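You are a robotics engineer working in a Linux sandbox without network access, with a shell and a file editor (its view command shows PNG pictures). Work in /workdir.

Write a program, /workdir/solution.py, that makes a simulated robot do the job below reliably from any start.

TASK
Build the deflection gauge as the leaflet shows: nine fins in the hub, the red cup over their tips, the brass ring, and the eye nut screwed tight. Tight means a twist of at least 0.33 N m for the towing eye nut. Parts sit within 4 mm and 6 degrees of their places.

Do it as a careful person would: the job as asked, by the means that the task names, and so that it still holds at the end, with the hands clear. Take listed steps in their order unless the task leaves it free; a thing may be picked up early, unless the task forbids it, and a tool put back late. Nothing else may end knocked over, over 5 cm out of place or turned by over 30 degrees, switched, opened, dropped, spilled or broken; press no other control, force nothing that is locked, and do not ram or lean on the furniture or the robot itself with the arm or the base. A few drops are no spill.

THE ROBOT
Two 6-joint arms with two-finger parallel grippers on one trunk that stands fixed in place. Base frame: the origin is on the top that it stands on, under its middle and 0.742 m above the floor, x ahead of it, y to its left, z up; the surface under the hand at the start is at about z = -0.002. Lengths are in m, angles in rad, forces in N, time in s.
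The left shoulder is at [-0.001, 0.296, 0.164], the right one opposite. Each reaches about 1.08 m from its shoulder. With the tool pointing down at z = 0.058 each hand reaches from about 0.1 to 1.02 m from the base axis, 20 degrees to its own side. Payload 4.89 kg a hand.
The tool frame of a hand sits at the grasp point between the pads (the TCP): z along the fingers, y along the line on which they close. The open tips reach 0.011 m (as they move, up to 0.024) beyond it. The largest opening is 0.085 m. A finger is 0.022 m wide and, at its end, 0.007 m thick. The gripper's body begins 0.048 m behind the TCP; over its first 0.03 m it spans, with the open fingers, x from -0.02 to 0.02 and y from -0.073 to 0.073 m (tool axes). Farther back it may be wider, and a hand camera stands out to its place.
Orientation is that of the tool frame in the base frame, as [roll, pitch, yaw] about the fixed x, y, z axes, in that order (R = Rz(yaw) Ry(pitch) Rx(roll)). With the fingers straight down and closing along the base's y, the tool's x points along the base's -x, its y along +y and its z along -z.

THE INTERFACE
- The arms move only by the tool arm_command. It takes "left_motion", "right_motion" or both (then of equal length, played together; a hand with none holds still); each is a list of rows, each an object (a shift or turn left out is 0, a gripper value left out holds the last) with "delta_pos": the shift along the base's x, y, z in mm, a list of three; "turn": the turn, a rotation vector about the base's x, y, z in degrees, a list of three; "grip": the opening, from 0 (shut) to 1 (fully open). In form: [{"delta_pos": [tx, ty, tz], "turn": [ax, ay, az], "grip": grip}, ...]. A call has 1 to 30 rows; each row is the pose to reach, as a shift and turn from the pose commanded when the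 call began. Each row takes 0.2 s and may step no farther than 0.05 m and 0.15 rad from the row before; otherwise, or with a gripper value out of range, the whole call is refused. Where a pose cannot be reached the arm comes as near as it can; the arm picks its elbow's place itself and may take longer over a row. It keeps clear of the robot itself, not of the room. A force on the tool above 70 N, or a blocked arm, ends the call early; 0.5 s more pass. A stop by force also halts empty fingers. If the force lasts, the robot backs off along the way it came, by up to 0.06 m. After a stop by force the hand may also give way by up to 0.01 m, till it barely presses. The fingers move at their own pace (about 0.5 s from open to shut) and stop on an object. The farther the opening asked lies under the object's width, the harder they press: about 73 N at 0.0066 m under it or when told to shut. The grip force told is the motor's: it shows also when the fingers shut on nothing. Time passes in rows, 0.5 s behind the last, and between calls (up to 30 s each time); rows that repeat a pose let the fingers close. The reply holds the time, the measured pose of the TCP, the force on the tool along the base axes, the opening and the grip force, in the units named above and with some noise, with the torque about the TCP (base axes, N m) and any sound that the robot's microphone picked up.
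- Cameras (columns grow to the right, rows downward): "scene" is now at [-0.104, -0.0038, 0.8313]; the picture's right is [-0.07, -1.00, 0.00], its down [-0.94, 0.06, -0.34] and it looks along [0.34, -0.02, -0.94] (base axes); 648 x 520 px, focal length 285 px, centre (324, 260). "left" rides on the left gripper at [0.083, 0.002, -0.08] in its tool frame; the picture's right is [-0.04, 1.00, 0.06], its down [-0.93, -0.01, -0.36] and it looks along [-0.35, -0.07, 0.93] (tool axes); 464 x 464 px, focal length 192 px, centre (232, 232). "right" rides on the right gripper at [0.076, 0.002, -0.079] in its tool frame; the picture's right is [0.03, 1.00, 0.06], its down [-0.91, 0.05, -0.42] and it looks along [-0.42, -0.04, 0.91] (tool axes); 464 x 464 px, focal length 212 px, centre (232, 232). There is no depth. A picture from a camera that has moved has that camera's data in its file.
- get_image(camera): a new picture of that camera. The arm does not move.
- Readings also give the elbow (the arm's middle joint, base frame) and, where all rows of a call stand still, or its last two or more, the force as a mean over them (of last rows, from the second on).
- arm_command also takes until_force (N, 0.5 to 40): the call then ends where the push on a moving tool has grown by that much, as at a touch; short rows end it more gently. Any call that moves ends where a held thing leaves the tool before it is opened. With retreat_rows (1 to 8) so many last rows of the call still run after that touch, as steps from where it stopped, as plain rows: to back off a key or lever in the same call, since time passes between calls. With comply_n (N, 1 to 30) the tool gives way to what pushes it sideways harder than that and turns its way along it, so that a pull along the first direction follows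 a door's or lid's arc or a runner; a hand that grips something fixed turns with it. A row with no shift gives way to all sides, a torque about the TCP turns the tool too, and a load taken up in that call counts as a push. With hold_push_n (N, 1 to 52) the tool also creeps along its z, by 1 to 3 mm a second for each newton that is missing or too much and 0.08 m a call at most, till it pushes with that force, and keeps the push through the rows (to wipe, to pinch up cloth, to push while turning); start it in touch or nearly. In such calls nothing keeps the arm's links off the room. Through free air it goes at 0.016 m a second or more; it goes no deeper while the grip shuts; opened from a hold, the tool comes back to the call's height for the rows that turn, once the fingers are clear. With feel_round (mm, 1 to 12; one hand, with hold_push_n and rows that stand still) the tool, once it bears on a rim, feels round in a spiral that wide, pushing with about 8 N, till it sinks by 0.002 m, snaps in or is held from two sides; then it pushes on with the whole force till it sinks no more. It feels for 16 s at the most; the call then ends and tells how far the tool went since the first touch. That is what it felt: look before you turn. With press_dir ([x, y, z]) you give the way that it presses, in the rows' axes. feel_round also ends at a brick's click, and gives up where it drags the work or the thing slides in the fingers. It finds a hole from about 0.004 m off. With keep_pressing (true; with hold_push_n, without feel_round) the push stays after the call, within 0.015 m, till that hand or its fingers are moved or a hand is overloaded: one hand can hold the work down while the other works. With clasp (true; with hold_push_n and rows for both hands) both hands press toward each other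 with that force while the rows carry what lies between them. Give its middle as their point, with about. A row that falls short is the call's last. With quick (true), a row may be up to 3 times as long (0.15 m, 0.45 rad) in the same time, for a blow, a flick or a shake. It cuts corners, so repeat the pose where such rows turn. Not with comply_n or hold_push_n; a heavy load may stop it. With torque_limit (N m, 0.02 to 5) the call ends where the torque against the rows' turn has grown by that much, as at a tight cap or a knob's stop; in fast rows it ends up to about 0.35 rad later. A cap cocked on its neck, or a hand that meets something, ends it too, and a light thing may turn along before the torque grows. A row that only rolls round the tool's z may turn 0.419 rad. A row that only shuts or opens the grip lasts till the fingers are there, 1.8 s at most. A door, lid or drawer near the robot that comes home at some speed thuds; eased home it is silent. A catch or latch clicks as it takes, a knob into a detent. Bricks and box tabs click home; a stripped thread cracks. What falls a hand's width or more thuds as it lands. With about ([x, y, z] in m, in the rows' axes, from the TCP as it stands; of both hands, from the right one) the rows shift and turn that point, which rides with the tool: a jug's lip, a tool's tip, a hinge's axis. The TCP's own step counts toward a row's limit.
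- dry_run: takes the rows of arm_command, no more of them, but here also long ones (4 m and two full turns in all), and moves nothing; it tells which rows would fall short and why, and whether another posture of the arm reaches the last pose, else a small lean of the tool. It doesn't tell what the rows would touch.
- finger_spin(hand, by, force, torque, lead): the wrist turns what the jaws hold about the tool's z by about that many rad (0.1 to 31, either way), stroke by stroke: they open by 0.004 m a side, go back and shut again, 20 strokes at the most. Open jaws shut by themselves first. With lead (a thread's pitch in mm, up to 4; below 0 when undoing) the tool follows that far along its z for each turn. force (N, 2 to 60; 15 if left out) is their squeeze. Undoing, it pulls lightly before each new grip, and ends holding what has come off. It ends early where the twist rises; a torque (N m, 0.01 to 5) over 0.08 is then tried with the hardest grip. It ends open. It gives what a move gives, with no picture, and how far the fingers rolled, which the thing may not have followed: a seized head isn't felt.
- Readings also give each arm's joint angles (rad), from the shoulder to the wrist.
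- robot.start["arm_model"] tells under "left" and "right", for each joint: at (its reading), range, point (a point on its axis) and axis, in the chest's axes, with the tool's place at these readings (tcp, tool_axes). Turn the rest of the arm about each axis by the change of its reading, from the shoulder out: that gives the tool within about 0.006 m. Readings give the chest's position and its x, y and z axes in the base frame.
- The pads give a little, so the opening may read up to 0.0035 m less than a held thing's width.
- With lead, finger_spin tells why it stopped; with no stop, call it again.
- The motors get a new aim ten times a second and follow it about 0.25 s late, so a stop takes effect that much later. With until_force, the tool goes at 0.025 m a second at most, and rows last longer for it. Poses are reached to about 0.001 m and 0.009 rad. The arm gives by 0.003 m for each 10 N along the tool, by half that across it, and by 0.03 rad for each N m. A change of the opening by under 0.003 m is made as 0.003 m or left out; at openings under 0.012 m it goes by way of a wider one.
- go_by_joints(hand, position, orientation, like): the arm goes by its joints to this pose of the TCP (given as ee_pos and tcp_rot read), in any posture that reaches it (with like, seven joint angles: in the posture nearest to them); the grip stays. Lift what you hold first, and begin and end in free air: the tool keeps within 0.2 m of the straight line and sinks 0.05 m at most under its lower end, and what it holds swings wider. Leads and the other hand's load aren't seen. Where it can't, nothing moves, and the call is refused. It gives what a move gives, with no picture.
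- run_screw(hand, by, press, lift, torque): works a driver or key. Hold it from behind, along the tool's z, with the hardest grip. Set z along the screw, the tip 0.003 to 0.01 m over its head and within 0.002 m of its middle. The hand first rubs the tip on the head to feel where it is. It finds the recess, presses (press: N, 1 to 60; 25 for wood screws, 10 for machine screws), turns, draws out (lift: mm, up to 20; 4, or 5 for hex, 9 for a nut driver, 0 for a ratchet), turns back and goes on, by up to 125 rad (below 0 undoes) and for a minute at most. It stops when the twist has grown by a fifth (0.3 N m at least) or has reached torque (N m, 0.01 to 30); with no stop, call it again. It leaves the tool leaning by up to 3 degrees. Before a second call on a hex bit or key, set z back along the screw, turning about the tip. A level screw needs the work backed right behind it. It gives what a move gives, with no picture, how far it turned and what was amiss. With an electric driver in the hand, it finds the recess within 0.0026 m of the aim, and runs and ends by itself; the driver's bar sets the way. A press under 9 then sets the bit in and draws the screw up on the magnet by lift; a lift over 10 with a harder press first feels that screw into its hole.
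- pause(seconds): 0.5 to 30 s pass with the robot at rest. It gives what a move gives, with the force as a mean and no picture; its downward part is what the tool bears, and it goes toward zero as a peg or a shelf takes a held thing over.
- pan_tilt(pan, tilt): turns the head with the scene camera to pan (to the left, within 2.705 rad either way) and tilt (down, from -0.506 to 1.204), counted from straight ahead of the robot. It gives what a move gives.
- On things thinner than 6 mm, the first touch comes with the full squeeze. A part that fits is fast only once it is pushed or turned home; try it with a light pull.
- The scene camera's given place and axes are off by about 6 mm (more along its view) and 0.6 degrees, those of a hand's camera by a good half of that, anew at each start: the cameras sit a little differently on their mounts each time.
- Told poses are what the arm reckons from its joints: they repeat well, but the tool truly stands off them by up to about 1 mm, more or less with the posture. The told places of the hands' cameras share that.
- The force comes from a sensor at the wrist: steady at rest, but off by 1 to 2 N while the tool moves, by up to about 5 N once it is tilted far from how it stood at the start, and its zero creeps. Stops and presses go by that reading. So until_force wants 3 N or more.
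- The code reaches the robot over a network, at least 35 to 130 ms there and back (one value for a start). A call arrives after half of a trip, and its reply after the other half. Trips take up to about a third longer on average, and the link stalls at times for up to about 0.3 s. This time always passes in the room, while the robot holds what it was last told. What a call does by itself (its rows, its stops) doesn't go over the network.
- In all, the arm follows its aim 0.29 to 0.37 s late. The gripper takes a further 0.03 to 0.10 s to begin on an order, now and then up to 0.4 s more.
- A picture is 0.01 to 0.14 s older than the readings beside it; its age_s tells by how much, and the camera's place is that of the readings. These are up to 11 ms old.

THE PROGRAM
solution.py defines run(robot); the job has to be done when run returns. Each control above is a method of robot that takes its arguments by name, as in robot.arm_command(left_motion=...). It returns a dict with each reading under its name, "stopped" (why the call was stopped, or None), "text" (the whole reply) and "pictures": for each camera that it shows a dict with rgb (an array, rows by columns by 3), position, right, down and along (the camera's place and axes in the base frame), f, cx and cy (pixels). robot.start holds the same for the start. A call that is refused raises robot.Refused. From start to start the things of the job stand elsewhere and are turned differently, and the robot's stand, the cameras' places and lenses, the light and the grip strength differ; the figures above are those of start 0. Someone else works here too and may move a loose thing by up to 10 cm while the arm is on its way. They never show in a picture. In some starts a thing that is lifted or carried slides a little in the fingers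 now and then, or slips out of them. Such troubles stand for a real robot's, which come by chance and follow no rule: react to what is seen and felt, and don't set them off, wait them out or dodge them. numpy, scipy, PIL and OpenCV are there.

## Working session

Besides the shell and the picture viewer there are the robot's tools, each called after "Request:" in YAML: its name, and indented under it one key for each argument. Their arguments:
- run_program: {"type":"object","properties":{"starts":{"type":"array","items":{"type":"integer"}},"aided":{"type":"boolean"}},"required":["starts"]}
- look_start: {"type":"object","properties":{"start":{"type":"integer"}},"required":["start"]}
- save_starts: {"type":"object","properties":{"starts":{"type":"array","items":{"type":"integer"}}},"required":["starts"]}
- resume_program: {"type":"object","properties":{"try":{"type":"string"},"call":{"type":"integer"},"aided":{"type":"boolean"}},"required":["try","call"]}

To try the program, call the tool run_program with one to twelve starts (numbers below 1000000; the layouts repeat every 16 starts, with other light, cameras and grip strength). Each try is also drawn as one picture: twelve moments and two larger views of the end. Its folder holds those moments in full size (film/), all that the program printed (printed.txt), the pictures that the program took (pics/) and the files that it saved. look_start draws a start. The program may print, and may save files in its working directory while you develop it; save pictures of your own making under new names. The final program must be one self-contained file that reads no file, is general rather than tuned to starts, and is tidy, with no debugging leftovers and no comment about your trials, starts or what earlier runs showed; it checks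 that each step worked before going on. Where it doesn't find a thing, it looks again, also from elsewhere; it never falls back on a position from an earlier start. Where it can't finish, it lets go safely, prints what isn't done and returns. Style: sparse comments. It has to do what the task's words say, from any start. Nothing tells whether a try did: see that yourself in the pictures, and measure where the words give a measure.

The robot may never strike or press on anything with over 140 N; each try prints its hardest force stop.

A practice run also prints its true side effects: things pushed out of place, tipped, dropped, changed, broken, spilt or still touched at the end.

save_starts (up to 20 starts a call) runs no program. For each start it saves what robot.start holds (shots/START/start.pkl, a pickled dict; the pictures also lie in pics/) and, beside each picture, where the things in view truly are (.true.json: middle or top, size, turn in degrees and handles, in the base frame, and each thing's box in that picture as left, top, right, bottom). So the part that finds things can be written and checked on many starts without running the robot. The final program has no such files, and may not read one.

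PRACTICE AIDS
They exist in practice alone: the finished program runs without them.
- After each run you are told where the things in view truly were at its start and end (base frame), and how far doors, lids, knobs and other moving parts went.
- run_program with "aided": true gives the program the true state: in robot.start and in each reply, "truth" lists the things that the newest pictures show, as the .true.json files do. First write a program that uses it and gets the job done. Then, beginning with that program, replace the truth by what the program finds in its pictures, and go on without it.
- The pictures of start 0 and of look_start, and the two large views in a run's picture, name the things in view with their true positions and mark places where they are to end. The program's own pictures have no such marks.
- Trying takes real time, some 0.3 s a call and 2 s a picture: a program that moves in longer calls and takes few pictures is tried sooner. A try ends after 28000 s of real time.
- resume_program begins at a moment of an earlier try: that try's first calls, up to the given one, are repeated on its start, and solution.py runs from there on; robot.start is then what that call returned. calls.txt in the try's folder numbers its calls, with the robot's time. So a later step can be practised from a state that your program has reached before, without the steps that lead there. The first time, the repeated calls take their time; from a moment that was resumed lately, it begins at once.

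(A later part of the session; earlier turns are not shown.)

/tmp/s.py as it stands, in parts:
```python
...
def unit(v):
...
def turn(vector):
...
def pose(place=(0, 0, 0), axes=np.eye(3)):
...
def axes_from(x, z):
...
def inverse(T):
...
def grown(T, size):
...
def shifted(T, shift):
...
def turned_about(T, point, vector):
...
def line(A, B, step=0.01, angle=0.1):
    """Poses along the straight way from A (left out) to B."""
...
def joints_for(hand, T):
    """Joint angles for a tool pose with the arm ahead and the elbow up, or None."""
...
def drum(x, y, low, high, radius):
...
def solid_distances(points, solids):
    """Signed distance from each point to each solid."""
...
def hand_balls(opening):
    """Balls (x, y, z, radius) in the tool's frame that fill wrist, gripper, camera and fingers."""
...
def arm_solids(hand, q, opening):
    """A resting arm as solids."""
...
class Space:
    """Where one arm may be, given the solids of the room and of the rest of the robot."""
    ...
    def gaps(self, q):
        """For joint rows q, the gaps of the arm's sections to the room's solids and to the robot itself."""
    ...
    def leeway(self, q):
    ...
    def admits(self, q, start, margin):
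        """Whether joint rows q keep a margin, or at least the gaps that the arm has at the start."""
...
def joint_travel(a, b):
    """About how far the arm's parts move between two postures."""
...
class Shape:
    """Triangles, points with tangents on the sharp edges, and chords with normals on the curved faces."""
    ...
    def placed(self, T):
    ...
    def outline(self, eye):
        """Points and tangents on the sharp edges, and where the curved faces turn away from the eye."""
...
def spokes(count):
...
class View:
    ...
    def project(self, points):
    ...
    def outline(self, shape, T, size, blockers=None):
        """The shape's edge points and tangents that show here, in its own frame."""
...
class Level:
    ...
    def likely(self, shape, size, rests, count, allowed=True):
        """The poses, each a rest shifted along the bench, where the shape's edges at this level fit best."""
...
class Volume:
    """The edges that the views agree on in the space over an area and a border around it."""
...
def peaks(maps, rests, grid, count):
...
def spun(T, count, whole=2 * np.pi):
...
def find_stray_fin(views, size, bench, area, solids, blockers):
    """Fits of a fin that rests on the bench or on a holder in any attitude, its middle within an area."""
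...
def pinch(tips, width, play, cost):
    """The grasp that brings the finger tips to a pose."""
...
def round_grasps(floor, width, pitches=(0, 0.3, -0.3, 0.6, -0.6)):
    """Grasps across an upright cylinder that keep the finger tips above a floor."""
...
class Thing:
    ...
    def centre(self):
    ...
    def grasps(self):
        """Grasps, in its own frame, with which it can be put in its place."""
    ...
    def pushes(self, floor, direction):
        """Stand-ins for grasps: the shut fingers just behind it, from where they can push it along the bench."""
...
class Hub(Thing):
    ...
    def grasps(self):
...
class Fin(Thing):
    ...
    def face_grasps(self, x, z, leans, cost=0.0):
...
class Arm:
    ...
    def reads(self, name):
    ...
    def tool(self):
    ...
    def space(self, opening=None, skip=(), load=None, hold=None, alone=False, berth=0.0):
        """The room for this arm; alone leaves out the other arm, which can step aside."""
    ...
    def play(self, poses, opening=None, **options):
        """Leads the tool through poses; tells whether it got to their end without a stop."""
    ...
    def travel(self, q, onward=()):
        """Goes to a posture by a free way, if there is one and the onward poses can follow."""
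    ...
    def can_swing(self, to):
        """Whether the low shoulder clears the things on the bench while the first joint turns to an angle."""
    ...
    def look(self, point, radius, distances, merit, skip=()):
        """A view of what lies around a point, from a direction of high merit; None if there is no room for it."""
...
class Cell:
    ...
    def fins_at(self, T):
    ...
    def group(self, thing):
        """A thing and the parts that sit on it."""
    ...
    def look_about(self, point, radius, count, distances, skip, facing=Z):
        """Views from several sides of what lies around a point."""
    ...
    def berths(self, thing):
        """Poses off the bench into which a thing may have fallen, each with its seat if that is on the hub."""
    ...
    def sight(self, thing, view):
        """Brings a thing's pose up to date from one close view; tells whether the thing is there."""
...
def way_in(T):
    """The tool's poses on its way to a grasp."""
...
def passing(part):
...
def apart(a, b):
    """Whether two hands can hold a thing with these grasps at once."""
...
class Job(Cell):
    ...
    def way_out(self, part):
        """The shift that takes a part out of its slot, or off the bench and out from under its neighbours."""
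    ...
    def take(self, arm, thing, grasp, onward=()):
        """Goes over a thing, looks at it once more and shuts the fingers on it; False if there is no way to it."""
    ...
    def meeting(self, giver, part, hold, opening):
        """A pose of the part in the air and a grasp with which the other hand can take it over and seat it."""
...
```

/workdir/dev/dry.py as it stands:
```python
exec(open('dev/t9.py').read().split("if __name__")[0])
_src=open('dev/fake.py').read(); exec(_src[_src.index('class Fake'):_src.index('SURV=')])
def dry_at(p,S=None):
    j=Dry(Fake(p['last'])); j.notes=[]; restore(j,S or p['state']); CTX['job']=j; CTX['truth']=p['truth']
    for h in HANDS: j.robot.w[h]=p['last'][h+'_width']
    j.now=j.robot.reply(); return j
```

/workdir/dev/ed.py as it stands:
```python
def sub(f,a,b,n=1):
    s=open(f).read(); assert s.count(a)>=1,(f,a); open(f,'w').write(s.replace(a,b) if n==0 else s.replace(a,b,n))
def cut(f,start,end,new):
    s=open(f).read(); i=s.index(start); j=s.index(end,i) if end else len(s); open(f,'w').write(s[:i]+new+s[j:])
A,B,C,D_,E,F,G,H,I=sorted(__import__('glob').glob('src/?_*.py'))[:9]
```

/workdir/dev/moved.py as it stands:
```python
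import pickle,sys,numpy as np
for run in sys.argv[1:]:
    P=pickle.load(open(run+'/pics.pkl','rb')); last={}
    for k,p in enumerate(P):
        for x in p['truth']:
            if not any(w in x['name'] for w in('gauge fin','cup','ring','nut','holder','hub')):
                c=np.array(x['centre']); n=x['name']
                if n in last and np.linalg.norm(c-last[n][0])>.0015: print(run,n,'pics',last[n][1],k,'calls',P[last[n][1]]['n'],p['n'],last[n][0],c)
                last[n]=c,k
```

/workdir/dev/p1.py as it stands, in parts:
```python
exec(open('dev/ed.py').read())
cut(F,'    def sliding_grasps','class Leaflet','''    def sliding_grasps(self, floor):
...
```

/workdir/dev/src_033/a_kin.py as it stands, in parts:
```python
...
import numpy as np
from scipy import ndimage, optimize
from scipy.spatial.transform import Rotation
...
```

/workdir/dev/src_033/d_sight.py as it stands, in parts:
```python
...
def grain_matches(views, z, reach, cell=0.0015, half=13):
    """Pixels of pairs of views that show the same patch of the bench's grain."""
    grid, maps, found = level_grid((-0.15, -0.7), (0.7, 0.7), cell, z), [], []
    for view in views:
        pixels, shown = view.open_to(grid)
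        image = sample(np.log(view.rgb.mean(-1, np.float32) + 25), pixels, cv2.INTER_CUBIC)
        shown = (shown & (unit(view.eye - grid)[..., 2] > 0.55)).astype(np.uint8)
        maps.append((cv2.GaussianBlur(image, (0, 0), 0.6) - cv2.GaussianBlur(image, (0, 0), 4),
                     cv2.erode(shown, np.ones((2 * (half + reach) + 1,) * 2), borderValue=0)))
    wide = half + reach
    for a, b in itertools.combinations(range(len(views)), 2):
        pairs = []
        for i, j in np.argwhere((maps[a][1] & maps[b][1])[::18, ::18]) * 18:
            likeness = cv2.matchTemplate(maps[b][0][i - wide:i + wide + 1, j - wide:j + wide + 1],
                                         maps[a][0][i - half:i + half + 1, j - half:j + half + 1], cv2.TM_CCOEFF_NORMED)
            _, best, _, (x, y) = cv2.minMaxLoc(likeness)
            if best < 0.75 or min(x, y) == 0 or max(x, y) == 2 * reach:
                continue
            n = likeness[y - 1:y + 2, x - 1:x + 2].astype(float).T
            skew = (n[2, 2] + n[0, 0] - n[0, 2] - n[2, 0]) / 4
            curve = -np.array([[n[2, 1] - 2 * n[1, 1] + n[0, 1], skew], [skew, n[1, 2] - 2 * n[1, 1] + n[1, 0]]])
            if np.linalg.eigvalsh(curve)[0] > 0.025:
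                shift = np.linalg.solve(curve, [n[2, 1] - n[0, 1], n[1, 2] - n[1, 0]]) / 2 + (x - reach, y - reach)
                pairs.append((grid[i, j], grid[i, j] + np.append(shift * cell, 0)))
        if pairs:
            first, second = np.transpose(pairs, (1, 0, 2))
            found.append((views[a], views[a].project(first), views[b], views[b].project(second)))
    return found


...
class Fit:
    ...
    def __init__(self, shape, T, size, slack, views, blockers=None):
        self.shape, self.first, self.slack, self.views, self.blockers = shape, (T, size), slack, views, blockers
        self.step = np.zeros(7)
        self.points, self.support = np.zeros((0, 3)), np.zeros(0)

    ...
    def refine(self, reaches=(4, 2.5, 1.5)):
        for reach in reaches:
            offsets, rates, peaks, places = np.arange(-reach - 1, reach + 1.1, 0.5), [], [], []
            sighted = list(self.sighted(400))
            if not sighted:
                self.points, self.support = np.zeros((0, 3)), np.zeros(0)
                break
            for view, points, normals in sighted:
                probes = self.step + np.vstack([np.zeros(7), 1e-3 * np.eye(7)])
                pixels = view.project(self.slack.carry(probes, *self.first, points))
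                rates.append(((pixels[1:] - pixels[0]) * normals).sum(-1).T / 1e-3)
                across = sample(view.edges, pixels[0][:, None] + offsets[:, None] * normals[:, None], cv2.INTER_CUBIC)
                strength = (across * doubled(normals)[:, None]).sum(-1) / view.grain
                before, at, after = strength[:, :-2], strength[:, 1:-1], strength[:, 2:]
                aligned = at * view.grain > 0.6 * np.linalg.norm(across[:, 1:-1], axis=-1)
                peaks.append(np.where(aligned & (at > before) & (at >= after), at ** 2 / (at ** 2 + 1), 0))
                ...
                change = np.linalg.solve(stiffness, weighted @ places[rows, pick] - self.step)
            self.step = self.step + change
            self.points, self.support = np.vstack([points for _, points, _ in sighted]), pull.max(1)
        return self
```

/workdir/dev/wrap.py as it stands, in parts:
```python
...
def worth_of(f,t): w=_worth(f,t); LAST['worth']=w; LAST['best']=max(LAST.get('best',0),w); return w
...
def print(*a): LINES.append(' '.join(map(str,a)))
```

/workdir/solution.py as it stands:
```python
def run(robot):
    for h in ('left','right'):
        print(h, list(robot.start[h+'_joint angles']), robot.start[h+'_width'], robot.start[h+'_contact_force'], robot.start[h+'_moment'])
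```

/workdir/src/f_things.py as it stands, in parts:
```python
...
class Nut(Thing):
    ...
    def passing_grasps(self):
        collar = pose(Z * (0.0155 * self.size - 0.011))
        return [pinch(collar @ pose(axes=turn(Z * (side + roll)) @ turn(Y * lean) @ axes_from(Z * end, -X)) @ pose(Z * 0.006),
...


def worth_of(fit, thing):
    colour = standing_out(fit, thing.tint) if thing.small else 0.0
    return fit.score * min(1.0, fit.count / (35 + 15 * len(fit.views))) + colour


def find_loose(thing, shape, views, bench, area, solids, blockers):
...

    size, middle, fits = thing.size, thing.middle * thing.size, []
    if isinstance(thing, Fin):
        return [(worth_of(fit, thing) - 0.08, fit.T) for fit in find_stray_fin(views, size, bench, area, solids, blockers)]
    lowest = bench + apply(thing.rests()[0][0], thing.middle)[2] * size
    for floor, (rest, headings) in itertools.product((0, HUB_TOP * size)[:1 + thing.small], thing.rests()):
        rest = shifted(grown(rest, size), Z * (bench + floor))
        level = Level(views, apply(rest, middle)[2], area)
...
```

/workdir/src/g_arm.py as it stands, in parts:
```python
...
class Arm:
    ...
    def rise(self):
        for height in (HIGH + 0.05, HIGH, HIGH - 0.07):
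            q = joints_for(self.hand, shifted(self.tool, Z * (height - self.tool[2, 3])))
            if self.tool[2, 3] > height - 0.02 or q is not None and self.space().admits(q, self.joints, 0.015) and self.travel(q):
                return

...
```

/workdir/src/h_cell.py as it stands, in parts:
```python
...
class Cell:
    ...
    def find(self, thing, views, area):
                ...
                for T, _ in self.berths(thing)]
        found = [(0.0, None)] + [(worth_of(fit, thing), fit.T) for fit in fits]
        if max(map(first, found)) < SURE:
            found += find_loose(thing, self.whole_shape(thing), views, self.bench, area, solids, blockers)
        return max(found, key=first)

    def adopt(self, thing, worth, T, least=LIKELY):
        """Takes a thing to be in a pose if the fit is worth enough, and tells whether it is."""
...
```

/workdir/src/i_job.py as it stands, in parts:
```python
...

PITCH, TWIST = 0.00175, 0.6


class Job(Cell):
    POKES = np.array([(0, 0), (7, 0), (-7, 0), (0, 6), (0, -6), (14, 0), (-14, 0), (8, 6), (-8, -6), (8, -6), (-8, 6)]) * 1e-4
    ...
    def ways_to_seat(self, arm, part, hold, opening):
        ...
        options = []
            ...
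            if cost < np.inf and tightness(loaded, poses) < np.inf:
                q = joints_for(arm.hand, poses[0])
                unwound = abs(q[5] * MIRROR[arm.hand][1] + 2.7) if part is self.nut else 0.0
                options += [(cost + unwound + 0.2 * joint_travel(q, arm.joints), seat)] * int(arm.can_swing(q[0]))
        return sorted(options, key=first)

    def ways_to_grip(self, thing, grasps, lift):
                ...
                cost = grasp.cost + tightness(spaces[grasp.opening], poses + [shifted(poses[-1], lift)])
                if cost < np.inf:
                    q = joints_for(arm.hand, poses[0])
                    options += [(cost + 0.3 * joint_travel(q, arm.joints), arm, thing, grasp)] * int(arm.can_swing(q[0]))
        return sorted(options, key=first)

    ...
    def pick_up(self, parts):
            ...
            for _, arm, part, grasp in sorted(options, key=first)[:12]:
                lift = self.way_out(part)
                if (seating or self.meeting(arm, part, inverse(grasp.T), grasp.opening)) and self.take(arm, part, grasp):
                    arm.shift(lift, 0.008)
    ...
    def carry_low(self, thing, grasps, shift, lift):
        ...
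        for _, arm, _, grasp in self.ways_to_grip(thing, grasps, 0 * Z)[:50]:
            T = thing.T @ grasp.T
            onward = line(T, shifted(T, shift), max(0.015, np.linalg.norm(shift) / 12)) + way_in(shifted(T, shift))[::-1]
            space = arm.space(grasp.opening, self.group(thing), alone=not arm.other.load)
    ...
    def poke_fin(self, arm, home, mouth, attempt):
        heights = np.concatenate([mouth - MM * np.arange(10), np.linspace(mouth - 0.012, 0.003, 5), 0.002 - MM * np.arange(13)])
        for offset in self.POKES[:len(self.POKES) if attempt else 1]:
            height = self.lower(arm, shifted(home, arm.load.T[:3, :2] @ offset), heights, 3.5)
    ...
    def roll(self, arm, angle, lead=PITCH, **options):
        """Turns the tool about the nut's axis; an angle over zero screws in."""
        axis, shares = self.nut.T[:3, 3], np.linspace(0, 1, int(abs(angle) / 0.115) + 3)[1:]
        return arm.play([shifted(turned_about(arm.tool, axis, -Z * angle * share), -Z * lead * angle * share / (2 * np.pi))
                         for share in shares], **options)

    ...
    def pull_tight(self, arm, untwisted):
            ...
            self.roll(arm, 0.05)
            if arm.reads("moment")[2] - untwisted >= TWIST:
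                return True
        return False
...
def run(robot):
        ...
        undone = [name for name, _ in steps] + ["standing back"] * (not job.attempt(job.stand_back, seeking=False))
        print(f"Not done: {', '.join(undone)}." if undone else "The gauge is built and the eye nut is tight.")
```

```bash
cd /workdir; cat src/e_find.py; cat src/?_*.py > /tmp/s.py; awk 'length>120' /tmp/s.py | wc -l; python -m pyflakes /tmp/s.py 2>&1 | head
```

```text
# ---------------------------------------------------------------- finding things

BENCH_AREA = np.array([(-0.06, -0.52), (0.46, 0.52)])


class Level:
    """The edges that the views agree on in one level plane."""
    CELL = 0.002

    def __init__(self, views, z, area=BENCH_AREA):
        self.z, self.grid = z, level_grid(area[0] - 0.1, area[1] + 0.1, self.CELL, z)
        field, weights = np.zeros((*self.grid.shape[:2], 2), np.float32), 0.5
        for view in views:
            pixels, shown = view.open_to(self.grid)
            ranges = np.linalg.norm(view.eye - self.grid, axis=-1)
            weight = shown * np.clip(((view.eye[2] - z) / ranges - 0.35) / 0.4, 0, 1) * np.minimum(0.45 / ranges, 2)
            if weight.any():
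                edges = edge_field(sample(view.rgb, pixels))
                grain = 2.5 * np.median(np.linalg.norm(edges[weight > 0], axis=-1)) + 0.005
                field += crests(edges, grain) * weight[..., None]
                weights = weights + weight[..., None]
        field /= weights
        self.field = cv2.GaussianBlur(field, (0, 0), 1) - cv2.GaussianBlur(field, (0, 0), 8)

    def likely(self, shape, size, rests, count, allowed=True):
        """The poses, each a rest shifted along the bench, where the shape's edges at this level fit best."""
        maps = []
        for T in rests:
            points, tangents = shape.placed(pose(axes=T[:3, :3])).outline(Z * 100)
            points = points * size + T[:3, 3]
            keep = (np.abs(points[:, 2] - self.z) < 0.012) & (np.abs(tangents[:, 2]) < 0.8)
            cells = np.round(points[keep, :2] / self.CELL).astype(int)
            half = np.abs(cells).max()
            kernel = np.zeros((2 * half + 1, 2 * half + 1, 2), np.float32)
            np.add.at(kernel, (cells[:, 1] + half, cells[:, 0] + half), -doubled(tangents[keep]) / keep.sum())
            maps.append(sum(cv2.filter2D(self.field[..., k], -1, kernel[..., k], borderType=cv2.BORDER_CONSTANT)
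                            for k in (0, 1)))
        return peaks(np.where(allowed, maps, -1), rests, self.grid, count)


class Volume:
    """The edges that the views agree on in the space over an area and a border around it."""

    def __init__(self, views, z, area, border, height, cell, blur, solids, blockers):
        self.cell, self.border, levels = cell, int(border / cell), []
        self.grid = level_grid(area[0] - self.border * cell, area[1] + self.border * cell, cell, z)
        grids = [self.grid + Z * up for up in np.arange(0, height, cell)]
        for points, *seen in zip(grids, *(view.edge_forms(grids, blockers, blur) for view in views)):
            forms, shown = map(sum, zip(*seen))
            levels.append(np.float32(forms * ((clearances(points, solids) > 0.002) / (shown + 1))[..., None]))
        self.forms, self.inner = np.array(levels), (slice(self.border, -self.border),) * 2

    def votes(self, outline, size, T):
        """How well an outline fits when its pose is shifted to each point of the area."""
        cells = np.round(apply(T, outline.edges[:, 0] * size) / self.cell).astype(int) + (self.border, self.border, 0)
        rows, columns = self.grid[self.inner].shape[:2]
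        return sum(self.forms[z, y:y + rows, x:x + columns] @ form
                   for (x, y, z), form in zip(cells, squares(np.float32(outline.edges[:, 1] @ T[:3, :3].T))))


def peaks(maps, rests, grid, count):
    which, best, found = np.argmax(maps, 0), np.max(maps, 0), []
    for _ in range(count):
        x, y = cv2.minMaxLoc(best)[3]
        found.append(shifted(rests[which[y, x]], grid[y, x] * (1, 1, 0)))
        cv2.circle(best, (x, y), 14, -1, -1)
    return found


def spun(T, count, whole=2 * np.pi):
    return [flat_pose(0, 0, 0, whole * k / count) @ T for k in range(count)]


def nearest_views(views, point, count):
    """The views that show a point best."""
    nearby = point + np.vstack([np.eye(3), -np.eye(3)[:2]])[None] * 0.025
    worth = [view.open_to(nearby)[1].mean() / np.linalg.norm(view.eye - point) for view in views]
    return [views[k] for k in np.argsort(worth)[::-1][:count]]


def on_bench(T, shift, yaw, size=0.0):
    return Slack(pose(T[:3, 3]), (shift, shift, 0.0005), (0, 0, yaw), size)


def find_hub(views, bench):
    guesses = Level(views, bench + HUB_TOP * 0.96).likely(HUB, 0.96, spun(pose(Z * bench), 4, 2 * np.pi / FINS), 3)
    fits = [Fit(HUB, T, 0.96, on_bench(T, 0.002, 0.08, 0.06), nearest_views(views, T[:3, 3] + Z * 0.03, 8))
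            for T in guesses]
    return max((fit.search().refine() for fit in fits), key=lambda fit: fit.score)


def faces_of(shape, T, size):
    return apply(T, shape.faces * size)


def in_slot(T, size, lean):
    return Slack(T @ pose(np.array([0.009, 0, 0.012]) * size), (0.001, 0.001, 0.0005), (lean, lean / 2, 0.03))


def fit_rack(views, T, size, slots):
    """Fits of a rack and then of each fin in it, which may lean in its slot."""
    def fin_faces(T):
        return [faces_of(FIN.placed(seat), T, size) for seat in rack_seats(slots)]

    rack = Fit(rack_shape(slots), T, size, on_bench(T, 0.005, 0.04), views, np.vstack(fin_faces(T)))
    T = rack.search((4, 2, 1), 200).refine().T
    fits, faces = [rack], fin_faces(T) + [faces_of(rack.shape, T, size)]
    for k, seat in enumerate(rack_seats(slots)):
        foot = T @ grown(seat, size)
        fin = Fit(FIN, foot, size, in_slot(foot, size, 0.06), views, np.vstack(faces[:k] + faces[k + 1:]))
        fits.append(fin.search((2, 1), 200).refine((2.5, 1.5)))
    return fits


def find_racks(views, bench, size):
    """For each rack, the fits of the rack and of its fins."""
    seeds, racks = [], []
    ledge, foot = np.array([0.013, 0, 0.147]) * size, np.array([0.009, 0, 0.012]) * size
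    rests = spun(pose((-ledge[0], 0, bench + 0.008)), 36)
    for T in Level(views, bench + 0.155 * size).likely(FIN, size, rests, 24):
        near = nearest_views(views, T[:3, 3] + Z * 0.08, 7)
        for G in (T, turned_about(T, apply(T, ledge), Z * np.pi)):
            slack = Slack(G @ pose(ledge), (0.006, 0.002, 0.0005), (0.05, 0.02, 0.12))
            seeds.append(Fit(FIN, G, size, slack, near).search().refine((2.5, 1.5)))
    for seed in sorted(seeds, key=lambda fit: -fit.score)[:FINS + 3]:
        fins = [fit for rack in racks for fit in rack[1:]]
        if len(fins) < FINS and all(gap(seed.T, fin.T)[0] > 0.05 for fin in fins):
            upright = flat_pose(*apply(seed.T, foot)[:2], bench + 0.02 * size, yaw_of(seed.T)) @ pose(-foot)
            rack = max((fit_rack(seed.views, upright @ inverse(grown(seat, size)), size, slots)
                        for slots in (4, 5) for seat in rack_seats(slots)),
                       key=lambda fits: sum(fit.score - 0.22 for fit in fits))
            if np.median([fit.score for fit in rack]) > 0.3:
                racks.append(rack)
    return racks


def find_stray_fin(views, size, bench, area, solids, blockers):
    """Fits of a fin that rests on the bench or on a holder in any attitude, its middle within an area."""
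    outline, found = strokes(FIN_CORNERS / MM, 12), []
    middle, volume = outline.edges[:, 0].mean(0), Volume(views, bench + 0.003, area, 0.09, 0.206, 0.004, 2, solids, blockers)
    for pitch in np.arange(-1.5, 1.55, 0.125):
        for roll in np.linspace(0, 2 * np.pi, 4 * int(1 + 5.9 * np.cos(pitch)), endpoint=False):
            rest = pose(axes=turn(Y * (np.pi / 2 + pitch)) @ turn(Z * roll)) @ pose(-middle * size)
            for floor in (0, HUB_TOP * size)[:1 + (abs(pitch) > 0.9)]:
                rests = spun(shifted(rest, Z * (floor - apply(rest, FIN_CORNERS * size)[:, 2].min())), 52)
                maps = [volume.votes(outline, size, T) for T in rests]
                found.append((np.max(maps), shifted(peaks(maps, rests, volume.grid[volume.inner], 1)[0], Z * (bench + 0.002))))

    def fitted(T):
        return Fit(FIN, T, size, Slack(pose(apply(T, middle * size)), 0.002, 0.07), views, blockers).search().refine()

    fits = sorted((fitted(T) for _, T in sorted(found, key=first)[-20:]), key=lambda fit: -fit.score)
    lookalikes = [pose(Z * 0.16 * size, turn(X * np.pi)), pose(Z * 0.171 * size, turn(X * np.pi)), pose(Z * 0.014), pose(-Z * 0.014)]
    return fits + [fitted(fit.T @ T) for fit in fits[:4] for T in lookalikes]


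def tints(view, points):
    """How red and how blue a grid of points looks, and which of them the view shows."""
    pixels, shown = view.open_to(points)
    return np.log(sample(view.rgb, pixels) + 8) @ np.array([(1, -0.5), (-1, -0.5), (0, 1)]), shown


def standing_out(fit, tint):
    """How much more of a tint there is just inside a small thing's fitted outline than just outside."""
    faces, contrasts = faces_of(fit.shape, fit.T, fit.size), []
    middle, patch = (faces.min((0, 1)) + faces.max((0, 1))) / 2, level_grid((-0.045, -0.045), (0.045, 0.045), 0.002, 0)
    for view in fit.views:
        grid = middle + patch @ axes_from(view.T[:3, 0], middle - view.eye).T
        colours, shown = tints(view, grid)
        inside = np.float32(face_ranges(view.eye, unit(grid - view.eye).reshape(-1, 3), faces) < 9).reshape(shown.shape)
        sides = np.maximum(np.multiply.outer((1, -1), (inside - cv2.GaussianBlur(inside, (0, 0), 2)) * shown), 0)
        if sides.sum((1, 2)).min() > 5:
            contrasts.append(np.subtract(*(np.average(colours @ tint, weights=side) for side in sides)))
    return np.median(contrasts or [0.0])


def bare_bench(views, grid):
    """Where in a grid on the bench enough views show the colour of its wood."""
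    middle, votes = np.all(np.abs(grid[..., :2] - (0.16, 0)) < (0.16, 0.33), -1), 0
    for hand in HANDS:
        tint, shown = map(np.array, zip(*(tints(view, grid) for view in views if view.hand == hand)))
        blue = tint[..., 1] - np.median(tint[shown & middle, 1])
        votes = votes + (shown * ((np.abs(blue + 0.1) < 0.2) - 0.15)).sum(0)
    return np.float32(votes > 0)


def print_agrees(fit):
    """How well the views agree on the print of a fitted leaflet's pages."""
    up, along, _ = np.moveaxis(level_grid((0.08, 0.05), (0.93, 0.96), 0.012, 0), -1, 0)[..., None]
    page, alike, pairs = (PAGE[0] + up * (PAGE[1] - PAGE[0]) + along * (PAGE[3] - PAGE[0])) * MM * fit.size, 0, 3000
    for T in (fit.T, fit.T @ flat_pose(0, 0, 0, np.pi)):
        points, marks = apply(T, page), [0 * up[..., 0]]
        for view in fit.views:
            if unit(view.eye - points[0, 0]) @ T[:3, :3] @ (0.94, 0, 0.34) > 0.2:
                pixels, shown = view.open_to(points)
                image = sample(view.rgb[..., 1], pixels)
                marks.append(np.sign(cv2.blur(image, (2, 3)) - cv2.blur(image, (2, 15))) * shown)
        count = np.abs(marks).sum(0)
        alike, pairs = alike + (np.sum(marks, 0) ** 2 - count).sum(), pairs + (count ** 2 - count).sum()
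    return alike / pairs


def find_leaflet(views, bench, solids):
    """The leaflet's stand, sought by the hole that it makes in the bench's colour and by its edges; else None."""
    def mean_over(image, T, half):
        part = np.all(np.abs(apply(inverse(T), level_grid((-0.3, -0.3), (0.301, 0.301), 0.01, 0))[..., :2]) < half, -1)
        return cv2.filter2D(image, -1, part / part.sum())[volume.inner]

    volume = Volume(views, bench, np.array([(-0.3, -0.4), (0.6, 0.4)]), 0.28, 0.31, 0.01, 3, solids, Shape().faces)
    grid, rests, (deep, wide, _), holes = volume.grid[volume.inner], spun(np.eye(4), 90), PAGE[0] * MM, []
    taken = np.float32(clearances(volume.grid + Z * 0.01, solids) < 0)
    bare = np.maximum(bare_bench(views, volume.grid), taken)
    for T in rests:
        ends = np.minimum(*(mean_over(bare, T @ pose(Y * way * (wide + 0.025)), (deep, 0.025)) for way in (-1, 1)))
        front = mean_over(bare, T @ pose(X * (deep + 0.025)), (0.025, wide))
        holes.append((ends + front) / 2 - mean_over(bare + 10 * taken, T, (deep, wide)))
    guesses = [(T @ pose(shift), 1.0) for T in peaks(holes, rests, grid, 3) for shift in (0 * Z, *spokes(6)[1:] * 0.025)]
    for size in (0.92, 0.99, 1.06):
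        edges = [sum(np.sqrt(np.maximum(volume.votes(side, size, T), 0)) for side in PAGE_SIDES) for T in rests]
        guesses += [(T, size) for T in peaks(np.multiply(edges, np.greater(holes, -0.2)), rests, grid, 3)]
    fits = [Fit(LEAFLET, shifted(T, Z * bench), size, Slack(T, (0.008, 0.02, 0), (0, 0, 0.05), 0.05), views)
            .search((8, 4, 4, 2, 1)).refine() for T, size in guesses]
    return max([(0.03, None)] + [((fit.score - 0.15) * print_agrees(fit), fit) for fit in fits], key=first)[1]
30
python3.13: No module named pyflakes
```

```bash
cd /workdir; grep -n "\.points" src/*.py dev/wrap.py dev/w.py| cut -c1-120; python - <<'E'
exec(open('dev/ed.py').read())
sub(A,"from scipy import ndimage, optimize","from scipy import optimize")
sub(D_,'''            first, second = np.transpose(pairs, (1, 0, 2))
            found.append((views[a], views[a].project(first), views[b], views[b].project(second)))''','''            in_a, in_b = np.transpose(pairs, (1, 0, 2))
            found.append((views[a], views[a].project(in_a), views[b], views[b].project(in_b)))''')
sub(D_,'''        self.step = np.zeros(7)
        self.points, self.support = np.zeros((0, 3)), np.zeros(0)''','''        self.step, self.support = np.zeros(7), np.zeros(0)''')
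sub(D_,"self.points, self.support = np.zeros((0, 3)), np.zeros(0)","self.support = np.zeros(0)")
sub(D_,'''            self.step = self.step + change
            self.points, self.support = np.vstack([points for _, points, _ in sighted]), pull.max(1)''','''            self.step, self.support = self.step + change, pull.max(1)''')
sub(D_,"peaks","merits",0)
sub(D_,"apart","offsets",0)
sub(D_,"self.first","self.guess",0)
sub(H,'''        return max(found, key=first)

    def adopt''','''        if isinstance(thing, Fin):
            found = [(worth, T) for worth, T in found if not self.fins_at(T)]
        return max(found, key=first, default=(0.0, None))

    def adopt''')
sub(H,'''        found = [(0.0, None)] + [(worth_of(fit, thing), fit.T) for fit in fits]
        if max(map(first, found)) < SURE:''','''        found = [(worth_of(fit, thing), fit.T) for fit in fits]
        if all(worth < SURE for worth, _ in found):''')
E
for f in src/*.py; do awk -v f=$f 'length>120{print substr(f,5,1)":"NR":"$0}' $f; done
```

```text
src/d_sight.py:246:        self.points, self.support = np.zeros((0, 3)), np.zeros(0)
src/d_sight.py:291:                self.points, self.support = np.zeros((0, 3)), np.zeros(0)
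src/d_sight.py:312:            self.points, self.support = np.vstack([points for _, points, _ in sighted]), pull.max(1)
b:153:        return None if any(joint_travel(q, shunned) < 0.03 for q in rows for shunned in self.blocked) else np.array(rows)
c:104:          lathe([(47.4, 0), (47.3, 32.7), (10.2, 32.7), (10.2, 192), (5.3, 197), (5.3, 212), (0, 212)], (0, 1, 3, 5), 5))
d:55:    return directions[..., [0, 1, 2, 0, 1, 2]] * directions[..., [0, 1, 2, 1, 2, 0]] * np.sqrt(np.float32([1, 1, 1, 2, 2, 2]))
d:160:            across = (unit(np.cross(self.T[:3, 1], rays)) + 1j * unit(np.cross(rays, self.T[:3, 0]))).astype(np.complex64)
e:142:    middle, volume = outline.edges[:, 0].mean(0), Volume(views, bench + 0.003, area, 0.09, 0.206, 0.004, 2, solids, blockers)
e:149:                found.append((np.max(maps), shifted(peaks(maps, rests, volume.grid[volume.inner], 1)[0], Z * (bench + 0.002))))
e:155:    lookalikes = [pose(Z * 0.16 * size, turn(X * np.pi)), pose(Z * 0.171 * size, turn(X * np.pi)), pose(Z * 0.014), pose(-Z * 0.014)]
e:219:    guesses = [(T @ pose(shift), 1.0) for T in peaks(holes, rests, grid, 3) for shift in (0 * Z, *spokes(6)[1:] * 0.025)]
f:99:            pushes.append(push._replace(T=inverse(self.T) @ shifted(push.T, behind[np.argmax(gaps.min((1, 2)) < 0.006)])))
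f:136:        by_stud = [grasp._replace(cost=2) for grasp in round_grasps(NUT_SEAT * self.size + 0.002, 0.011 * self.size, [0])]
f:153:        return self.face_grasps(0.034, 0.129, (0.1, 0.2, 0.45, 0.75)) + self.face_grasps(0.04, 0.13, (0, -0.15, -0.3), 0.5)
f:213:        return [pinch(collar @ pose(axes=turn(Z * (side + roll)) @ turn(Y * lean) @ axes_from(Z * end, -X)) @ pose(Z * 0.006),
f:227:        return worth_of(fit, thing) - doubt - 2.5 * (centre[2] - lowest) - (solid_distances(centre, solids).min() < 0), fit
f:231:        return [(worth_of(fit, thing) - 0.08, fit.T) for fit in find_stray_fin(views, size, bench, area, solids, blockers)]
f:237:        for T in level.likely(shape, size, spun(rest, headings), 2 if floor else 7, (free > 0.002) & (under * floor < 1e-4)):
g:144:            if self.tool[2, 3] > height - 0.02 or q is not None and self.space().admits(q, self.joints, 0.015) and self.travel(q):
h:38:        unknown = [drum(x, y, 0, high, radius) for thing, (x, y, _) in self.missing.items() for high, radius in thing.scatter]
h:59:        return sum((part.shape.placed(grown(inverse(thing.T) @ part.T, 1 / thing.size)) for part in self.group(thing)), Shape())
h:146:            views += itertools.islice(filter(None, (arm.look(point, radius, distances, merit, skip) for arm in arms)), 1)
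h:166:            thing.seat = next((seat for G, seat in self.berths(thing) if np.all(np.less(gap(G, T), (0.003, 0.07 + 0.1 * thing.small)))), None)
i:41:    POKES = np.array([(0, 0), (7, 0), (-7, 0), (0, 6), (0, -6), (14, 0), (-14, 0), (8, 6), (-8, -6), (8, -6), (-8, 6)]) * 1e-4
i:87:                    options += [(cost + 0.3 * joint_travel(q, arm.joints), arm, thing, grasp)] * int(arm.can_swing(q[0]))
i:128:            grasps = [grasp for grasp in passing(part) if apart(grasp, given) and any(apart(grasp, end) for end in ends)]
i:138:                taking = Space(taker.hand, hand_balls(grasp.opening), giving.room, arm_solids(giver.hand, q, opening)[:-2])
i:141:                    cost += 30 * max(0.0, 0.03 - min(giving.leeway(q), taking.leeway(joints_for(taker.hand, T @ grasp.T))))
i:179:                if (seating or self.meeting(arm, part, inverse(grasp.T), grasp.opening)) and self.take(arm, part, grasp):
i:210:            onward = line(T, shifted(T, shift), max(0.015, np.linalg.norm(shift) / 12)) + way_in(shifted(T, shift))[::-1]
i:283:        heights = np.concatenate([mouth - MM * np.arange(10), np.linspace(mouth - 0.012, 0.003, 5), 0.002 - MM * np.arange(13)])
i:309:            if not any(self.sight(part, view) for view in self.look_about(part.centre, 0.02, 2, (0.2, 0.28), self.group(self.hub))):
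i:328:        return arm.play([shifted(turned_about(arm.tool, axis, -Z * angle * share), -Z * lead * angle * share / (2 * np.pi))
```

```bash
cd /workdir; export OMP_NUM_THREADS=1 OPENBLAS_NUM_THREADS=1; python - <<'E'
exec(open('dev/ed.py').read())
sub(B,'''        return None if any(joint_travel(q, shunned) < 0.03 for q in rows for shunned in self.blocked) else np.array(rows)''','''        if any(joint_travel(q, shunned) < 0.03 for q in rows for shunned in self.blocked):
            return None
        return np.array(rows)''')
sub(C,"(5.3, 212), (0, 212)], (0, 1, 3, 5), 5))","(5.3, 212), (0, 212)],\n                (0, 1, 3, 5), 5))")
sub(D_,'''    return directions[..., [0, 1, 2, 0, 1, 2]] * directions[..., [0, 1, 2, 1, 2, 0]] * np.sqrt(np.float32([1, 1, 1, 2, 2, 2]))''','''    weights = np.sqrt(np.float32([1, 1, 1, 2, 2, 2]))
    return directions[..., [0, 1, 2, 0, 1, 2]] * directions[..., [0, 1, 2, 1, 2, 0]] * weights''')
sub(D_,"across = (unit(np.cross(self.T[:3, 1], rays)) + 1j * unit(np.cross(rays, self.T[:3, 0]))).astype(np.complex64)","across = np.complex64(unit(np.cross(self.T[:3, 1], rays)) + 1j * unit(np.cross(rays, self.T[:3, 0])))")
sub(E,'''    middle, volume = outline.edges[:, 0].mean(0), Volume(views, bench + 0.003, area, 0.09, 0.206, 0.004, 2, solids, blockers)''','''    middle = outline.edges[:, 0].mean(0)
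    volume = Volume(views, bench + 0.003, area, 0.09, 0.206, 0.004, 2, solids, blockers)''')
sub(E,'''                found.append((np.max(maps), shifted(peaks(maps, rests, volume.grid[volume.inner], 1)[0], Z * (bench + 0.002))))''','''                best = peaks(maps, rests, volume.grid[volume.inner], 1)[0]
                found.append((np.max(maps), shifted(best, Z * (bench + 0.002))))''')
sub(E,'''    lookalikes = [pose(Z * 0.16 * size, turn(X * np.pi)), pose(Z * 0.171 * size, turn(X * np.pi)), pose(Z * 0.014), pose(-Z * 0.014)]''','''    lookalikes = [pose(Z * z * size, turn(X * np.pi)) for z in (0.16, 0.171)] + [pose(Z * z) for z in (0.014, -0.014)]''')
sub(E,'''    guesses = [(T @ pose(shift), 1.0) for T in peaks(holes, rests, grid, 3) for shift in (0 * Z, *spokes(6)[1:] * 0.025)]''','''    guesses = [(T @ pose(out * 0.025), 1.0) for T in peaks(holes, rests, grid, 3) for out in (0 * Z, *spokes(6)[1:])]''')
sub(F,'''            pushes.append(push._replace(T=inverse(self.T) @ shifted(push.T, behind[np.argmax(gaps.min((1, 2)) < 0.006)])))''','''            nearest = behind[np.argmax(gaps.min((1, 2)) < 0.006)]
            pushes.append(push._replace(T=inverse(self.T) @ shifted(push.T, nearest)))''')
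sub(F,'''        by_stud = [grasp._replace(cost=2) for grasp in round_grasps(NUT_SEAT * self.size + 0.002, 0.011 * self.size, [0])]
        return round_grasps(0.171 * self.size, 0.0204 * self.size, (0, 0.3, -0.3)) + by_stud''','''        by_shaft = round_grasps(0.171 * self.size, 0.0204 * self.size, (0, 0.3, -0.3))
        by_stud = round_grasps(NUT_SEAT * self.size + 0.002, 0.011 * self.size, [0])
        return by_shaft + [grasp._replace(cost=2) for grasp in by_stud]''')
sub(F,'''        return self.face_grasps(0.034, 0.129, (0.1, 0.2, 0.45, 0.75)) + self.face_grasps(0.04, 0.13, (0, -0.15, -0.3), 0.5)''','''        return (self.face_grasps(0.034, 0.129, (0.1, 0.2, 0.45, 0.75))
                + self.face_grasps(0.04, 0.13, (0, -0.15, -0.3), 0.5))''')
cut(F,'''        collar = pose(Z * (0.0155''','''

def worth_of''','''        collar, grasps = Z * (0.0155 * self.size - 0.011), []
        for side, roll, lean, end in itertools.product((0, np.pi), (0, 0.25, -0.25), (0, 0.3, 0.6, -0.2), (-1, 1)):
            tips = pose(collar, turn(Z * (side + roll)) @ turn(Y * lean) @ axes_from(Z * end, -X)) @ pose(Z * 0.006)
            grasps.append(pinch(tips, 0.0288 * self.size, 0.014, abs(roll) + abs(lean) + 0.2 * end))
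        return grasps
''')
sub(F,'''        return worth_of(fit, thing) - doubt - 2.5 * (centre[2] - lowest) - (solid_distances(centre, solids).min() < 0), fit''','''        doubt += 2.5 * (centre[2] - lowest) + (solid_distances(centre, solids).min() < 0)
        return worth_of(fit, thing) - doubt, fit''')
sub(F,'''        return [(worth_of(fit, thing) - 0.08, fit.T) for fit in find_stray_fin(views, size, bench, area, solids, blockers)]''','''        fits = find_stray_fin(views, size, bench, area, solids, blockers)
        return [(worth_of(fit, thing) - 0.08, fit.T) for fit in fits]''')
sub(F,'''        for T in level.likely(shape, size, spun(rest, headings), 2 if floor else 7, (free > 0.002) & (under * floor < 1e-4)):''','''        allowed = (free > 0.002) & (under * floor < 1e-4)
        for T in level.likely(shape, size, spun(rest, headings), 2 if floor else 7, allowed):''')
sub(G,'''            q = joints_for(self.hand, shifted(self.tool, Z * (height - self.tool[2, 3])))
            if self.tool[2, 3] > height - 0.02 or q is not None and self.space().admits(q, self.joints, 0.015) and self.travel(q):
                return''','''            lift = height - self.tool[2, 3]
            q = joints_for(self.hand, shifted(self.tool, Z * lift))
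            if lift < 0.02 or q is not None and self.space().admits(q, self.joints, 0.015) and self.travel(q):
                return''')
sub(H,'''        unknown = [drum(x, y, 0, high, radius) for thing, (x, y, _) in self.missing.items() for high, radius in thing.scatter]''','''        unknown = [drum(x, y, 0, high, radius)
                   for thing, (x, y, _) in self.missing.items() for high, radius in thing.scatter]''')
sub(H,'''        return sum((part.shape.placed(grown(inverse(thing.T) @ part.T, 1 / thing.size)) for part in self.group(thing)), Shape())''','''        shapes = (part.shape.placed(grown(inverse(thing.T) @ part.T, 1 / thing.size)) for part in self.group(thing))
        return sum(shapes, Shape())''')
sub(H,'''            views += itertools.islice(filter(None, (arm.look(point, radius, distances, merit, skip) for arm in arms)), 1)''','''            looks = (arm.look(point, radius, distances, merit, skip) for arm in arms)
            views += itertools.islice(filter(None, looks), 1)''')
sub(H,'''            thing.seat = next((seat for G, seat in self.berths(thing) if np.all(np.less(gap(G, T), (0.003, 0.07 + 0.1 * thing.small)))), None)''','''            within = 0.003, 0.07 + 0.1 * thing.small
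            thing.seat = next((seat for G, seat in self.berths(thing) if np.all(np.less(gap(G, T), within))), None)''')
sub(I,'''    POKES = np.array([(0, 0), (7, 0), (-7, 0), (0, 6), (0, -6), (14, 0), (-14, 0), (8, 6), (-8, -6), (8, -6), (-8, 6)]) * 1e-4

''','')
sub(I,'''PITCH, TWIST = 0.00175, 0.6
''','''PITCH, TWIST = 0.00175, 0.6
POKES = 0.1 * MM * np.array([(0, 0), (7, 0), (-7, 0), (0, 6), (0, -6), (14, 0), (-14, 0),
                             (8, 6), (-8, -6), (8, -6), (-8, 6)])
''')
sub(I,"self.POKES[:len(self.POKES) if attempt else 1]","POKES if attempt else POKES[:1]")
sub(I,'''                if cost < np.inf:
                    q = joints_for(arm.hand, poses[0])
                    options += [(cost + 0.3 * joint_travel(q, arm.joints), arm, thing, grasp)] * int(arm.can_swing(q[0]))''','''                q = joints_for(arm.hand, poses[0])
                if cost < np.inf and arm.can_swing(q[0]):
                    options.append((cost + 0.3 * joint_travel(q, arm.joints), arm, thing, grasp))''')
sub(I,'''            grasps = [grasp for grasp in passing(part) if apart(grasp, given) and any(apart(grasp, end) for end in ends)]''','''            grasps = [grasp for grasp in passing(part)
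                      if apart(grasp, given) and any(apart(grasp, end) for end in ends)]''')
sub(I,'''                taking = Space(taker.hand, hand_balls(grasp.opening), giving.room, arm_solids(giver.hand, q, opening)[:-2])''','''                behind_fingers = arm_solids(giver.hand, q, opening)[:-2]
                taking = Space(taker.hand, hand_balls(grasp.opening), giving.room, behind_fingers)''')
sub(I,'''                    cost += 30 * max(0.0, 0.03 - min(giving.leeway(q), taking.leeway(joints_for(taker.hand, T @ grasp.T))))
                    best = min(best, (cost, (T, grasp)), key=first)''','''                    leeway = min(giving.leeway(q), taking.leeway(joints_for(taker.hand, T @ grasp.T)))
                    best = min(best, (cost + 30 * max(0.0, 0.03 - leeway), (T, grasp)), key=first)''')
sub(I,'''                lift = self.way_out(part)
                if (seating or self.meeting(arm, part, inverse(grasp.T), grasp.opening)) and self.take(arm, part, grasp):''','''                lift, useful = self.way_out(part), seating or self.meeting(arm, part, inverse(grasp.T), grasp.opening)
                if useful and self.take(arm, part, grasp):''')
sub(I,'''            T = thing.T @ grasp.T
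            onward = line(T, shifted(T, shift), max(0.015, np.linalg.norm(shift) / 12)) + way_in(shifted(T, shift))[::-1]''','''            T, step = thing.T @ grasp.T, max(0.015, np.linalg.norm(shift) / 12)
            onward = line(T, shifted(T, shift), step) + way_in(shifted(T, shift))[::-1]''')
sub(I,'''        heights = np.concatenate([mouth - MM * np.arange(10), np.linspace(mouth - 0.012, 0.003, 5), 0.002 - MM * np.arange(13)])''','''        heights = [*mouth - MM * np.arange(10), *np.linspace(mouth - 0.012, 0.003, 5), *0.002 - MM * np.arange(13)]''')
sub(I,'''            if not any(self.sight(part, view) for view in self.look_about(part.centre, 0.02, 2, (0.2, 0.28), self.group(self.hub))):''','''            views = self.look_about(part.centre, 0.02, 2, (0.2, 0.28), self.group(self.hub))
            if not any(self.sight(part, view) for view in views):''')
sub(I,'''        axis, shares = self.nut.T[:3, 3], np.linspace(0, 1, int(abs(angle) / 0.115) + 3)[1:]
        return arm.play([shifted(turned_about(arm.tool, axis, -Z * angle * share), -Z * lead * angle * share / (2 * np.pi))
                         for share in shares], **options)''','''        axis, angles = self.nut.T[:3, 3], np.linspace(0, angle, int(abs(angle) / 0.115) + 3)[1:]
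        poses = [shifted(turned_about(arm.tool, axis, -Z * by), -Z * lead * by / (2 * np.pi)) for by in angles]
        return arm.play(poses, **options)''')
E
bash dev/mk.sh final; awk 'length>120' solution.py; wc solution.py; python -c "import solution"; cat dev/ff.sh; timeout 560 bash dev/ff.sh | cut -c1-200
```

```text
  2240  14037 112140 solution.py
export OMP_NUM_THREADS=1 OPENBLAS_NUM_THREADS=1
python dev/fake.py 0::2 > dev/f0.txt 2>&1 & python dev/fake.py 1::2 > dev/f1.txt 2>&1; wait; cat dev/f0.txt dev/f1.txt | cut -c1-230 | tail -${1:-20}
0 [0.188 0.033] [0.188 0.033] |L|L0.2|L0.2|L0.2|L0.2|L0.2|L0.5|R0.2|R0.2|R|L|R-0.2LR0.4||| sim 443 calls 191 cpu 13
18 [0.193 0.017] [0.193 0.017] |L|L0.2|L0.2|L0.2|L0.2|L0.2|R0.2|R0.2|R0.2|R0.4|L|L-0.2RL||| sim 421 calls 182 cpu 13
4 [0.13  0.126] [0.13  0.126] |R|R0.2|L0.2|L0.5|L0.2|R0.5|R0.2|R1.6|RL|R|R|L-0.2RL||| sim 425 calls 192 cpu 14
6 [0.208 0.123] [0.208 0.123] |L|L0.2|R0.7|R0.2|R0.2|R0.2|R|L0.5|L0.2|L0.4|L0.4|R-0.2LR||| sim 411 calls 181 cpu 13
8 [ 0.114 -0.026] [0.18 0.06] R|R|R0.2|L0.2|R0.2|R0.2|R0.2|R0.2|R0.2|R|L0.4|R|L-0.2RL0.4||| sim 455 calls 200 cpu 15
10 [ 0.128 -0.007] [ 0.19 -0.01] L|L|L0.2|L0.7|L0.5|L0.2|L0.2|L0.2|R0.7|R0.2|R0.4|L|L0.8RL||| sim 445 calls 194 cpu 14
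13 [0.214 0.123] [0.2  0.11] L|R0.8|R1.1|R0.2|R0.2|R0.5|R|R0.5|R0.2|R|R|R|R-0.2LR||| sim 395 calls 180 cpu 11
15 [0.133 0.015] [0.18 0.02] L|L|L0.2|L0.2|L0.2|L|R0.5|R0.2|R0.2|R0.2|R0.4|L|L0.0RL||| sim 413 calls 191 cpu 14
1 [0.158 0.007] [0.19 0.01] L|L|L0.7|L0.7|L0.2|L0.7|L|R0.2|R0.2|R0.2|R|L|L0.2RL||| sim 440 calls 196 cpu 13
3 [0.148 0.101] [0.148 0.101] |R|R0.2|R0.2|R0.2|L0.2|L0.5|L0.2|L0.2|R0.5|R|L|L-0.2RL0.4||| sim 417 calls 187 cpu 13
5 [ 0.126 -0.011] [0.19 0.03] L|L|L0.2|L0.2|L0.2|L0.2|L0.5|L0.2|L0.2|R|R|R0.4|LRL||| sim 453 calls 201 cpu 12
7 [0.092 0.191] [0.15 0.11] L|L|L0.7|L0.7|R0.7|R0.7|L0.2|L0.2|L0.7|L2.3|R|R|R-0.2LR||| sim 456 calls 197 cpu 11
9 [ 0.112 -0.002] [ 0.18 -0.06] L|L|L0.5|L0.2|L0.2|R0.2|R0.2|L0.2|L0.2|L0.5|R|R|L0.2RL||| sim 427 calls 189 cpu 13
11 [0.148 0.043] [0.18 0.04] L|L|L0.2|L0.2|L0.2|L0.2|L0.2|R0.2|R0.2|R0.5|L|L0.4|R0.1LR||| sim 421 calls 192 cpu 13
14 [0.184 0.006] [0.19 0.01] L|L|L0.2|L0.2|L0.5|L0.2|L0.2|R0.2|R0.2|R0.2|R|L|R-0.2LR||| sim 434 calls 193 cpu 13
```

```bash
cd /workdir; python - <<'E'
exec(open('dev/ed.py').read())
sub(I,'''            if arm.reads("moment")[2] - untwisted >= TWIST:
                return True''','''            twist = arm.reads("moment")[2] - untwisted
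            if twist >= TWIST:
                print(f"The eye nut bears a twist of {twist:.2f} N m.")
                return True''')
sub(I,'"The gauge is built and the eye nut is tight."','"The gauge is built."')
E
bash dev/mk.sh final; python -c "import solution"; cp -r src dev/src_035
```

```text
(no output)
```

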